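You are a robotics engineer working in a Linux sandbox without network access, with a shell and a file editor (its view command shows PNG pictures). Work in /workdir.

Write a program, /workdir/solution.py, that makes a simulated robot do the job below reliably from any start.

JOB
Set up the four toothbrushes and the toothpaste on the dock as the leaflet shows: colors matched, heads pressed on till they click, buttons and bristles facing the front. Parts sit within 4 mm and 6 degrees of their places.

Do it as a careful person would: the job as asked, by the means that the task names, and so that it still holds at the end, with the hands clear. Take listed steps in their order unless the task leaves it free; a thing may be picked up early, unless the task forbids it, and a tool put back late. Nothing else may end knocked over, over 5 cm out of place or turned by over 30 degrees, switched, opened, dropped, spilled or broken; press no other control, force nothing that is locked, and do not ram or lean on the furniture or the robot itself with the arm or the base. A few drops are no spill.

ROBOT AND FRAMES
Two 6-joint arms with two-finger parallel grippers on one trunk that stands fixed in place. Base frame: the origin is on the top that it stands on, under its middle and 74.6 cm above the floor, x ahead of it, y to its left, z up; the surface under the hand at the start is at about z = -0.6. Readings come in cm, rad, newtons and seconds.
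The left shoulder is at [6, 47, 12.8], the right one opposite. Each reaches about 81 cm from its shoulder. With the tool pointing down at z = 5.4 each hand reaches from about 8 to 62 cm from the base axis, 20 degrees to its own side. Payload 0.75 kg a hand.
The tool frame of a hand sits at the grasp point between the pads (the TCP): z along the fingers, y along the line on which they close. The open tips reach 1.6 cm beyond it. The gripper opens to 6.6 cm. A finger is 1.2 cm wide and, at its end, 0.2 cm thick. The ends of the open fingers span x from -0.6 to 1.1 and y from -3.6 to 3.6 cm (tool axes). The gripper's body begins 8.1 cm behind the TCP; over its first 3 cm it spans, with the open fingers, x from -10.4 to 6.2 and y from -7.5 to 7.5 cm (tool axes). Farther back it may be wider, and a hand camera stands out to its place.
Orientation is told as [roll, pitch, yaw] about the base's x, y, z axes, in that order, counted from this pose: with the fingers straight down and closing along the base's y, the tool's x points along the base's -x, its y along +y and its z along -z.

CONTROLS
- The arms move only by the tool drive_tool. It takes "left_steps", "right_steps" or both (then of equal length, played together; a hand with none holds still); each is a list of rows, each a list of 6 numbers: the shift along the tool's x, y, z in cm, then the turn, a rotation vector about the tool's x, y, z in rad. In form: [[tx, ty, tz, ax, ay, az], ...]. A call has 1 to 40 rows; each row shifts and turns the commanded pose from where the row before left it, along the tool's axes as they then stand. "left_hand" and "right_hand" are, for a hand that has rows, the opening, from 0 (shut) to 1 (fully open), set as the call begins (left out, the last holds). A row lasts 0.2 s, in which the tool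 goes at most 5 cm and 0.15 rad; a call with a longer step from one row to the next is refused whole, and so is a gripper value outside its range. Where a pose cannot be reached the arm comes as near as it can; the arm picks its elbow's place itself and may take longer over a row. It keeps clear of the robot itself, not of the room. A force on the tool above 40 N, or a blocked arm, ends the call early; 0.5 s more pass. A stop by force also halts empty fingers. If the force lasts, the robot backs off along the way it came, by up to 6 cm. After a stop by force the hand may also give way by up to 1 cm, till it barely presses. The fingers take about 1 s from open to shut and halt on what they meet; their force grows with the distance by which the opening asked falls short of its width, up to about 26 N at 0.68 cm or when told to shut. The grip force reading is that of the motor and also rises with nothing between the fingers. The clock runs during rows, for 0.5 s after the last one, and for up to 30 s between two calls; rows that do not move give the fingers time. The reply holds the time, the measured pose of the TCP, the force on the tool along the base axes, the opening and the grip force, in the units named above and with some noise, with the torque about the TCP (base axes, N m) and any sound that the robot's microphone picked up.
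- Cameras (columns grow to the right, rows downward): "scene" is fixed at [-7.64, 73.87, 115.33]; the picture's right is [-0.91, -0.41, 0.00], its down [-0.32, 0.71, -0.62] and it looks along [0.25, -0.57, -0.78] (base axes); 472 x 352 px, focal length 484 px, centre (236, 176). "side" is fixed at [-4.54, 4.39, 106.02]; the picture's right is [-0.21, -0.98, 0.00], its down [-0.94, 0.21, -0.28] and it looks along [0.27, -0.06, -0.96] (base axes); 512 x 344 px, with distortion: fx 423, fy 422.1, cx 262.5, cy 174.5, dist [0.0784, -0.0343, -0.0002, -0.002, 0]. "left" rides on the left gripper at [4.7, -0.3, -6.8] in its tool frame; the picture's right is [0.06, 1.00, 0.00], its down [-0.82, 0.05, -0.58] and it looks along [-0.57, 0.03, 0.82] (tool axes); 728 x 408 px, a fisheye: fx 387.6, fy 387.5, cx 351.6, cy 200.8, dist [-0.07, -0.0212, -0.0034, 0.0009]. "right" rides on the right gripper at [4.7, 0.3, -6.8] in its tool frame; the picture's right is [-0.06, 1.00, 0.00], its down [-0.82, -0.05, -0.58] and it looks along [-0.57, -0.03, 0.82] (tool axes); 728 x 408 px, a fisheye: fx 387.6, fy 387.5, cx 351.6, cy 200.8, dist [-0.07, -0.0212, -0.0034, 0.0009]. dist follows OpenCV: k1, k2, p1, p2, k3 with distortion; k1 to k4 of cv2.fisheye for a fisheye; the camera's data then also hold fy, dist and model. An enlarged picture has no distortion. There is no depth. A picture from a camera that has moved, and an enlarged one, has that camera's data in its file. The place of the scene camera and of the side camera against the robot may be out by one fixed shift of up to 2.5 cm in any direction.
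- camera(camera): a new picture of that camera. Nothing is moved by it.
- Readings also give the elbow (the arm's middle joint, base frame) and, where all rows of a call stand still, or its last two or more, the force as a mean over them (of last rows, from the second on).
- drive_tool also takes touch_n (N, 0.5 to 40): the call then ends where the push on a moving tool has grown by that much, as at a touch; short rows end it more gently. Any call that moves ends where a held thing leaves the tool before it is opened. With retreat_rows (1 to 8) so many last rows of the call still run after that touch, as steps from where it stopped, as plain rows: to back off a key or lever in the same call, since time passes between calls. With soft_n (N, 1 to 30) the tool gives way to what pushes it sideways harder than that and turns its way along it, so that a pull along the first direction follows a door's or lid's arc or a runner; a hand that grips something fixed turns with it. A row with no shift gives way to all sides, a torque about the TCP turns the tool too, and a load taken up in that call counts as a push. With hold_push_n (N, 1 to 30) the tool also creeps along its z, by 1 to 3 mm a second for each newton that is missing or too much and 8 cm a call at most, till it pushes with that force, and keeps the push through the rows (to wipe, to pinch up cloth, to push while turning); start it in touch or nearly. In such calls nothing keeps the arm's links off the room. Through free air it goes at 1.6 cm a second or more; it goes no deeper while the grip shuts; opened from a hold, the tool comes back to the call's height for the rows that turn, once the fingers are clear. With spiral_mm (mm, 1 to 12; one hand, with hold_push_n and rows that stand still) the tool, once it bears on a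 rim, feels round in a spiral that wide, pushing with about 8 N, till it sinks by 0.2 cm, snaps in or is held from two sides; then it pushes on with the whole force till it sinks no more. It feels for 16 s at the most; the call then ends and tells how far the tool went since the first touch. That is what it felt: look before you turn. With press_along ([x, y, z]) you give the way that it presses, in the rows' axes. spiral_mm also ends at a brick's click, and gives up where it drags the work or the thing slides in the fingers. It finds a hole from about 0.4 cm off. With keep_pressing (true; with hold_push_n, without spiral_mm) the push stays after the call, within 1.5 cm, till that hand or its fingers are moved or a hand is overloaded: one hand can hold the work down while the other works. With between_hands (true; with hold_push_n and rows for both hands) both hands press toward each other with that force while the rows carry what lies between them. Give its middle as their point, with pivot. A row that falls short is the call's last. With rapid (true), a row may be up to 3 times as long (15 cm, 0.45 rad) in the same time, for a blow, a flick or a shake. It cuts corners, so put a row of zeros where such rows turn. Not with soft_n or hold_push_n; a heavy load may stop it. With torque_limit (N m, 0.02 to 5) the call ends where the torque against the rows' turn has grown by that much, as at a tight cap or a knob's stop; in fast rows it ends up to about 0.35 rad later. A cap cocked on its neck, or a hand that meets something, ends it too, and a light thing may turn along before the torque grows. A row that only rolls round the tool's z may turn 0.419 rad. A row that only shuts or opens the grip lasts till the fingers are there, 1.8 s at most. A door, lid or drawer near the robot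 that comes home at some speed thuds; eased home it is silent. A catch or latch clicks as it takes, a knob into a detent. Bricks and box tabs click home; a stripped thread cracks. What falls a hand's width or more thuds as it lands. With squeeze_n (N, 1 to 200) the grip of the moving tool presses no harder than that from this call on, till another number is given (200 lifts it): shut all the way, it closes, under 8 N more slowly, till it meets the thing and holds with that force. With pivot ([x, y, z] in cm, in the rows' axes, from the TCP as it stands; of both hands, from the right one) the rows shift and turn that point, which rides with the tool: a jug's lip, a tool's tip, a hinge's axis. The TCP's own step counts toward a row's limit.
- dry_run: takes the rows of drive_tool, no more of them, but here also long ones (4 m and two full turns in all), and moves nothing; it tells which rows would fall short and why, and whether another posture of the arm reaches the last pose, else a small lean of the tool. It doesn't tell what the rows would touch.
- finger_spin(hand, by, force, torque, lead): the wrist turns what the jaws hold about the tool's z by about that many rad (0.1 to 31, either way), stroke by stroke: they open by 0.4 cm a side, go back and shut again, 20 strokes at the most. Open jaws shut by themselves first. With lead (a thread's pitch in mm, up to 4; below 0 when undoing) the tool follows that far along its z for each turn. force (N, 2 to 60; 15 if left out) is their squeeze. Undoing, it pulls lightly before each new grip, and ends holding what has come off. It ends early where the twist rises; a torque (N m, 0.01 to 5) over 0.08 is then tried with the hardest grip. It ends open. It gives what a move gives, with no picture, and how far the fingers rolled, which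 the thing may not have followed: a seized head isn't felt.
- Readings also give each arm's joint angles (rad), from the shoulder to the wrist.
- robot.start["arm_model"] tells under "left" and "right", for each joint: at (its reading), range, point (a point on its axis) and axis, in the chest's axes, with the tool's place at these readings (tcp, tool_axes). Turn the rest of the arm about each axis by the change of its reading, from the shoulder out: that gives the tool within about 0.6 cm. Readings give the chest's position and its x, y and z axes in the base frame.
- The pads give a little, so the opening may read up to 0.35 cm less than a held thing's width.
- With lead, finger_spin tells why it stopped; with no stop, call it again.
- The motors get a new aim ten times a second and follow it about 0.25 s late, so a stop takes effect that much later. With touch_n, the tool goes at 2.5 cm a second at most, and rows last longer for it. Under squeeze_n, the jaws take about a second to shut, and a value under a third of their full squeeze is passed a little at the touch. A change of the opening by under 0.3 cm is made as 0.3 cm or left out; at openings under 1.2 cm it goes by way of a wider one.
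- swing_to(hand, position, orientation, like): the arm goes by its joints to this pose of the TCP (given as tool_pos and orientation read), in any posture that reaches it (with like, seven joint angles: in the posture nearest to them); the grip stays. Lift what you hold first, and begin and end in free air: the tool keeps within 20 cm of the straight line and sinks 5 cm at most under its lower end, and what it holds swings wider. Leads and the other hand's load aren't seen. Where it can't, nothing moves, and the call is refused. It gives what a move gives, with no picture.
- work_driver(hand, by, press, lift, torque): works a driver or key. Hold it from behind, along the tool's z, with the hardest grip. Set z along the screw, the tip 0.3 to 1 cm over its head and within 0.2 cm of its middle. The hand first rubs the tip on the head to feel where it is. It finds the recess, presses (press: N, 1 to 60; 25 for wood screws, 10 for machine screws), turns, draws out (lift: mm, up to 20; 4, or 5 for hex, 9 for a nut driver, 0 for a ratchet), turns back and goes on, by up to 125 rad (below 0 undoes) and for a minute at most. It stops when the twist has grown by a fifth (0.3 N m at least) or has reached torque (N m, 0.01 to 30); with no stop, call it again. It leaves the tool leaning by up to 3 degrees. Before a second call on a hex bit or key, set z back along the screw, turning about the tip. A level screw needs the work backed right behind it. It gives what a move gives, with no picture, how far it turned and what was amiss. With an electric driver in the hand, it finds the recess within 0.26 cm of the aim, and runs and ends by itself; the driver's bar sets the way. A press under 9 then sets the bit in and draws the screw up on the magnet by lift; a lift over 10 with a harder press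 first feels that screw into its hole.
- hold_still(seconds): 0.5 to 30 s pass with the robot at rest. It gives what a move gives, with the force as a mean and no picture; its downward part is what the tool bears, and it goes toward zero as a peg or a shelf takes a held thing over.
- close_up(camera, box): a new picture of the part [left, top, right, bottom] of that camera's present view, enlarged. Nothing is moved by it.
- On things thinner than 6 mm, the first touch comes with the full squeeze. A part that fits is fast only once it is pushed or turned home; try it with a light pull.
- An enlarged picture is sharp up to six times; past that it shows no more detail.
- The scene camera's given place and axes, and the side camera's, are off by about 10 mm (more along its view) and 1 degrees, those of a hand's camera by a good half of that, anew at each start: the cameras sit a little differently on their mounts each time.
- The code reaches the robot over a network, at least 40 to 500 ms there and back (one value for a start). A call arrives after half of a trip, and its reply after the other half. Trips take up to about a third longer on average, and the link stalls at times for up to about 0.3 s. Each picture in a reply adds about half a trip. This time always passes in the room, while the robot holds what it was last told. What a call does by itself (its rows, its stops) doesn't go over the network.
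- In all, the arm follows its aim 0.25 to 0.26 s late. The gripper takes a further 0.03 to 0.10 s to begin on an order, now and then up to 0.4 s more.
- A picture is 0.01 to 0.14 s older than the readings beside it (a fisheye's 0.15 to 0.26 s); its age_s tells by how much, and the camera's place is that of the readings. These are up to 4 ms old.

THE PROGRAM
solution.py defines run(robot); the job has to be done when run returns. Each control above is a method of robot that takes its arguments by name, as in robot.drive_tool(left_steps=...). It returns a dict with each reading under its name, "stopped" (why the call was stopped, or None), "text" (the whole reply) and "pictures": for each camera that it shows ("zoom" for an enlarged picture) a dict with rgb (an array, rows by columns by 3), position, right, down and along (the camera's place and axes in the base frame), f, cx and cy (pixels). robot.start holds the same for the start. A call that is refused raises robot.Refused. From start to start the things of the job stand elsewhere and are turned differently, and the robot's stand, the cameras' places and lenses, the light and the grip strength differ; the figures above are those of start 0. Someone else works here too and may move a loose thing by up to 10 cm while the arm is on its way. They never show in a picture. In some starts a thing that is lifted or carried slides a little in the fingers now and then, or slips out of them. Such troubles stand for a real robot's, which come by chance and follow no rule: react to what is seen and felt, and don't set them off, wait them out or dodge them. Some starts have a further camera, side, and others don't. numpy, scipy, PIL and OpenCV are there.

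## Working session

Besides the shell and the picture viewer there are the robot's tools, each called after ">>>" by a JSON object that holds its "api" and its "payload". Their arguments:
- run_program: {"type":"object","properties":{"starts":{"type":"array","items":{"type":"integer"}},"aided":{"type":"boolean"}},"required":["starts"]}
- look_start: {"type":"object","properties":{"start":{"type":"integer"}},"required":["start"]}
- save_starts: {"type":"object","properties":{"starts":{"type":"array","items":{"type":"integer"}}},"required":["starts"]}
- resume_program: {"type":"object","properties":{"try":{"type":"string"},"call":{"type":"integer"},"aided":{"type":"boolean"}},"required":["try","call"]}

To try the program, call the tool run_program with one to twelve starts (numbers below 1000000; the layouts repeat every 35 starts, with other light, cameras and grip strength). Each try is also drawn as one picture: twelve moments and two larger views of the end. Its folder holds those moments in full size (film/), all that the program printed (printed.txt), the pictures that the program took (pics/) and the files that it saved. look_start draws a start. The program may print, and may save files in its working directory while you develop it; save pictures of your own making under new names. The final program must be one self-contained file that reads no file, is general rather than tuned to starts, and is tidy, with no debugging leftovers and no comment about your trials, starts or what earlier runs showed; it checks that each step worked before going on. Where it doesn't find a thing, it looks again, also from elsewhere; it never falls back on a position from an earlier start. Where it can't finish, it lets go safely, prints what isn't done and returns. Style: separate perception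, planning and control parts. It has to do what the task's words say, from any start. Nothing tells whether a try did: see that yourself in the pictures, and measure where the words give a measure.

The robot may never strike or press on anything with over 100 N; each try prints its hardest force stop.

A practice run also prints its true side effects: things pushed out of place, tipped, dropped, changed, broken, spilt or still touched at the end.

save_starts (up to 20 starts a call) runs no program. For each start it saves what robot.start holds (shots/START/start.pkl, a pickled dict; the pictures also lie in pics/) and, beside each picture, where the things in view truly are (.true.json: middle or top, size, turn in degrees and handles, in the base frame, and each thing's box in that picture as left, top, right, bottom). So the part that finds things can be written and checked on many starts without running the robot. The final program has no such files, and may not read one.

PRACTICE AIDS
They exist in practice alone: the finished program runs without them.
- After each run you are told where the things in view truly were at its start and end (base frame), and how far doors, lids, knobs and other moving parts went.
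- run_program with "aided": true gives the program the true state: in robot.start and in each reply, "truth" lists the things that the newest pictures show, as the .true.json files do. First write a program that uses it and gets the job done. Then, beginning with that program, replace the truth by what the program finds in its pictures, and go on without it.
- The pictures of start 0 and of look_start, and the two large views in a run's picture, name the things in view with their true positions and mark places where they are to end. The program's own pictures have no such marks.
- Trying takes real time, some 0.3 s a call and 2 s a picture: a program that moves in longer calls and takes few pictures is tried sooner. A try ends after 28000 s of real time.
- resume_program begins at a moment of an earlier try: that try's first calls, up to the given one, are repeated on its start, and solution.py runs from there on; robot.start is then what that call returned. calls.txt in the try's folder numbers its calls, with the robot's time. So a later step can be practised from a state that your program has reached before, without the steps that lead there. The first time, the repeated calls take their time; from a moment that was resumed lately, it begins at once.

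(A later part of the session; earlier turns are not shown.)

View /workdir/view/a.png

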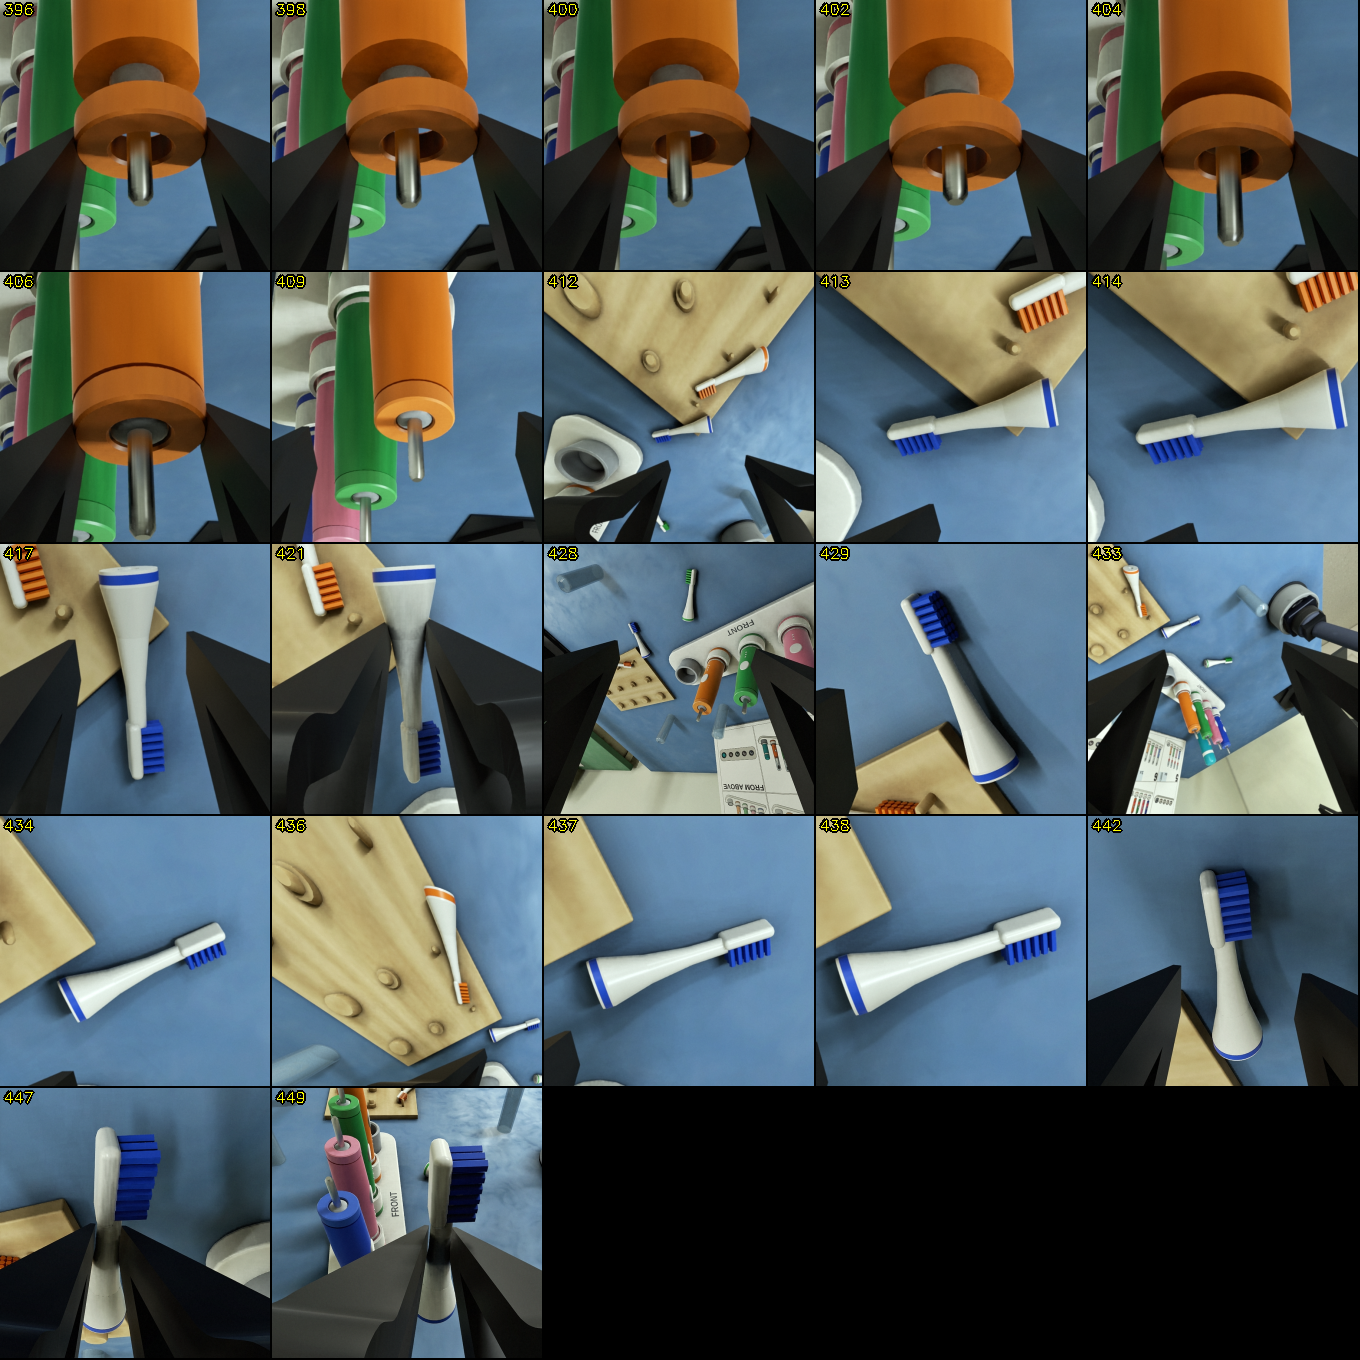

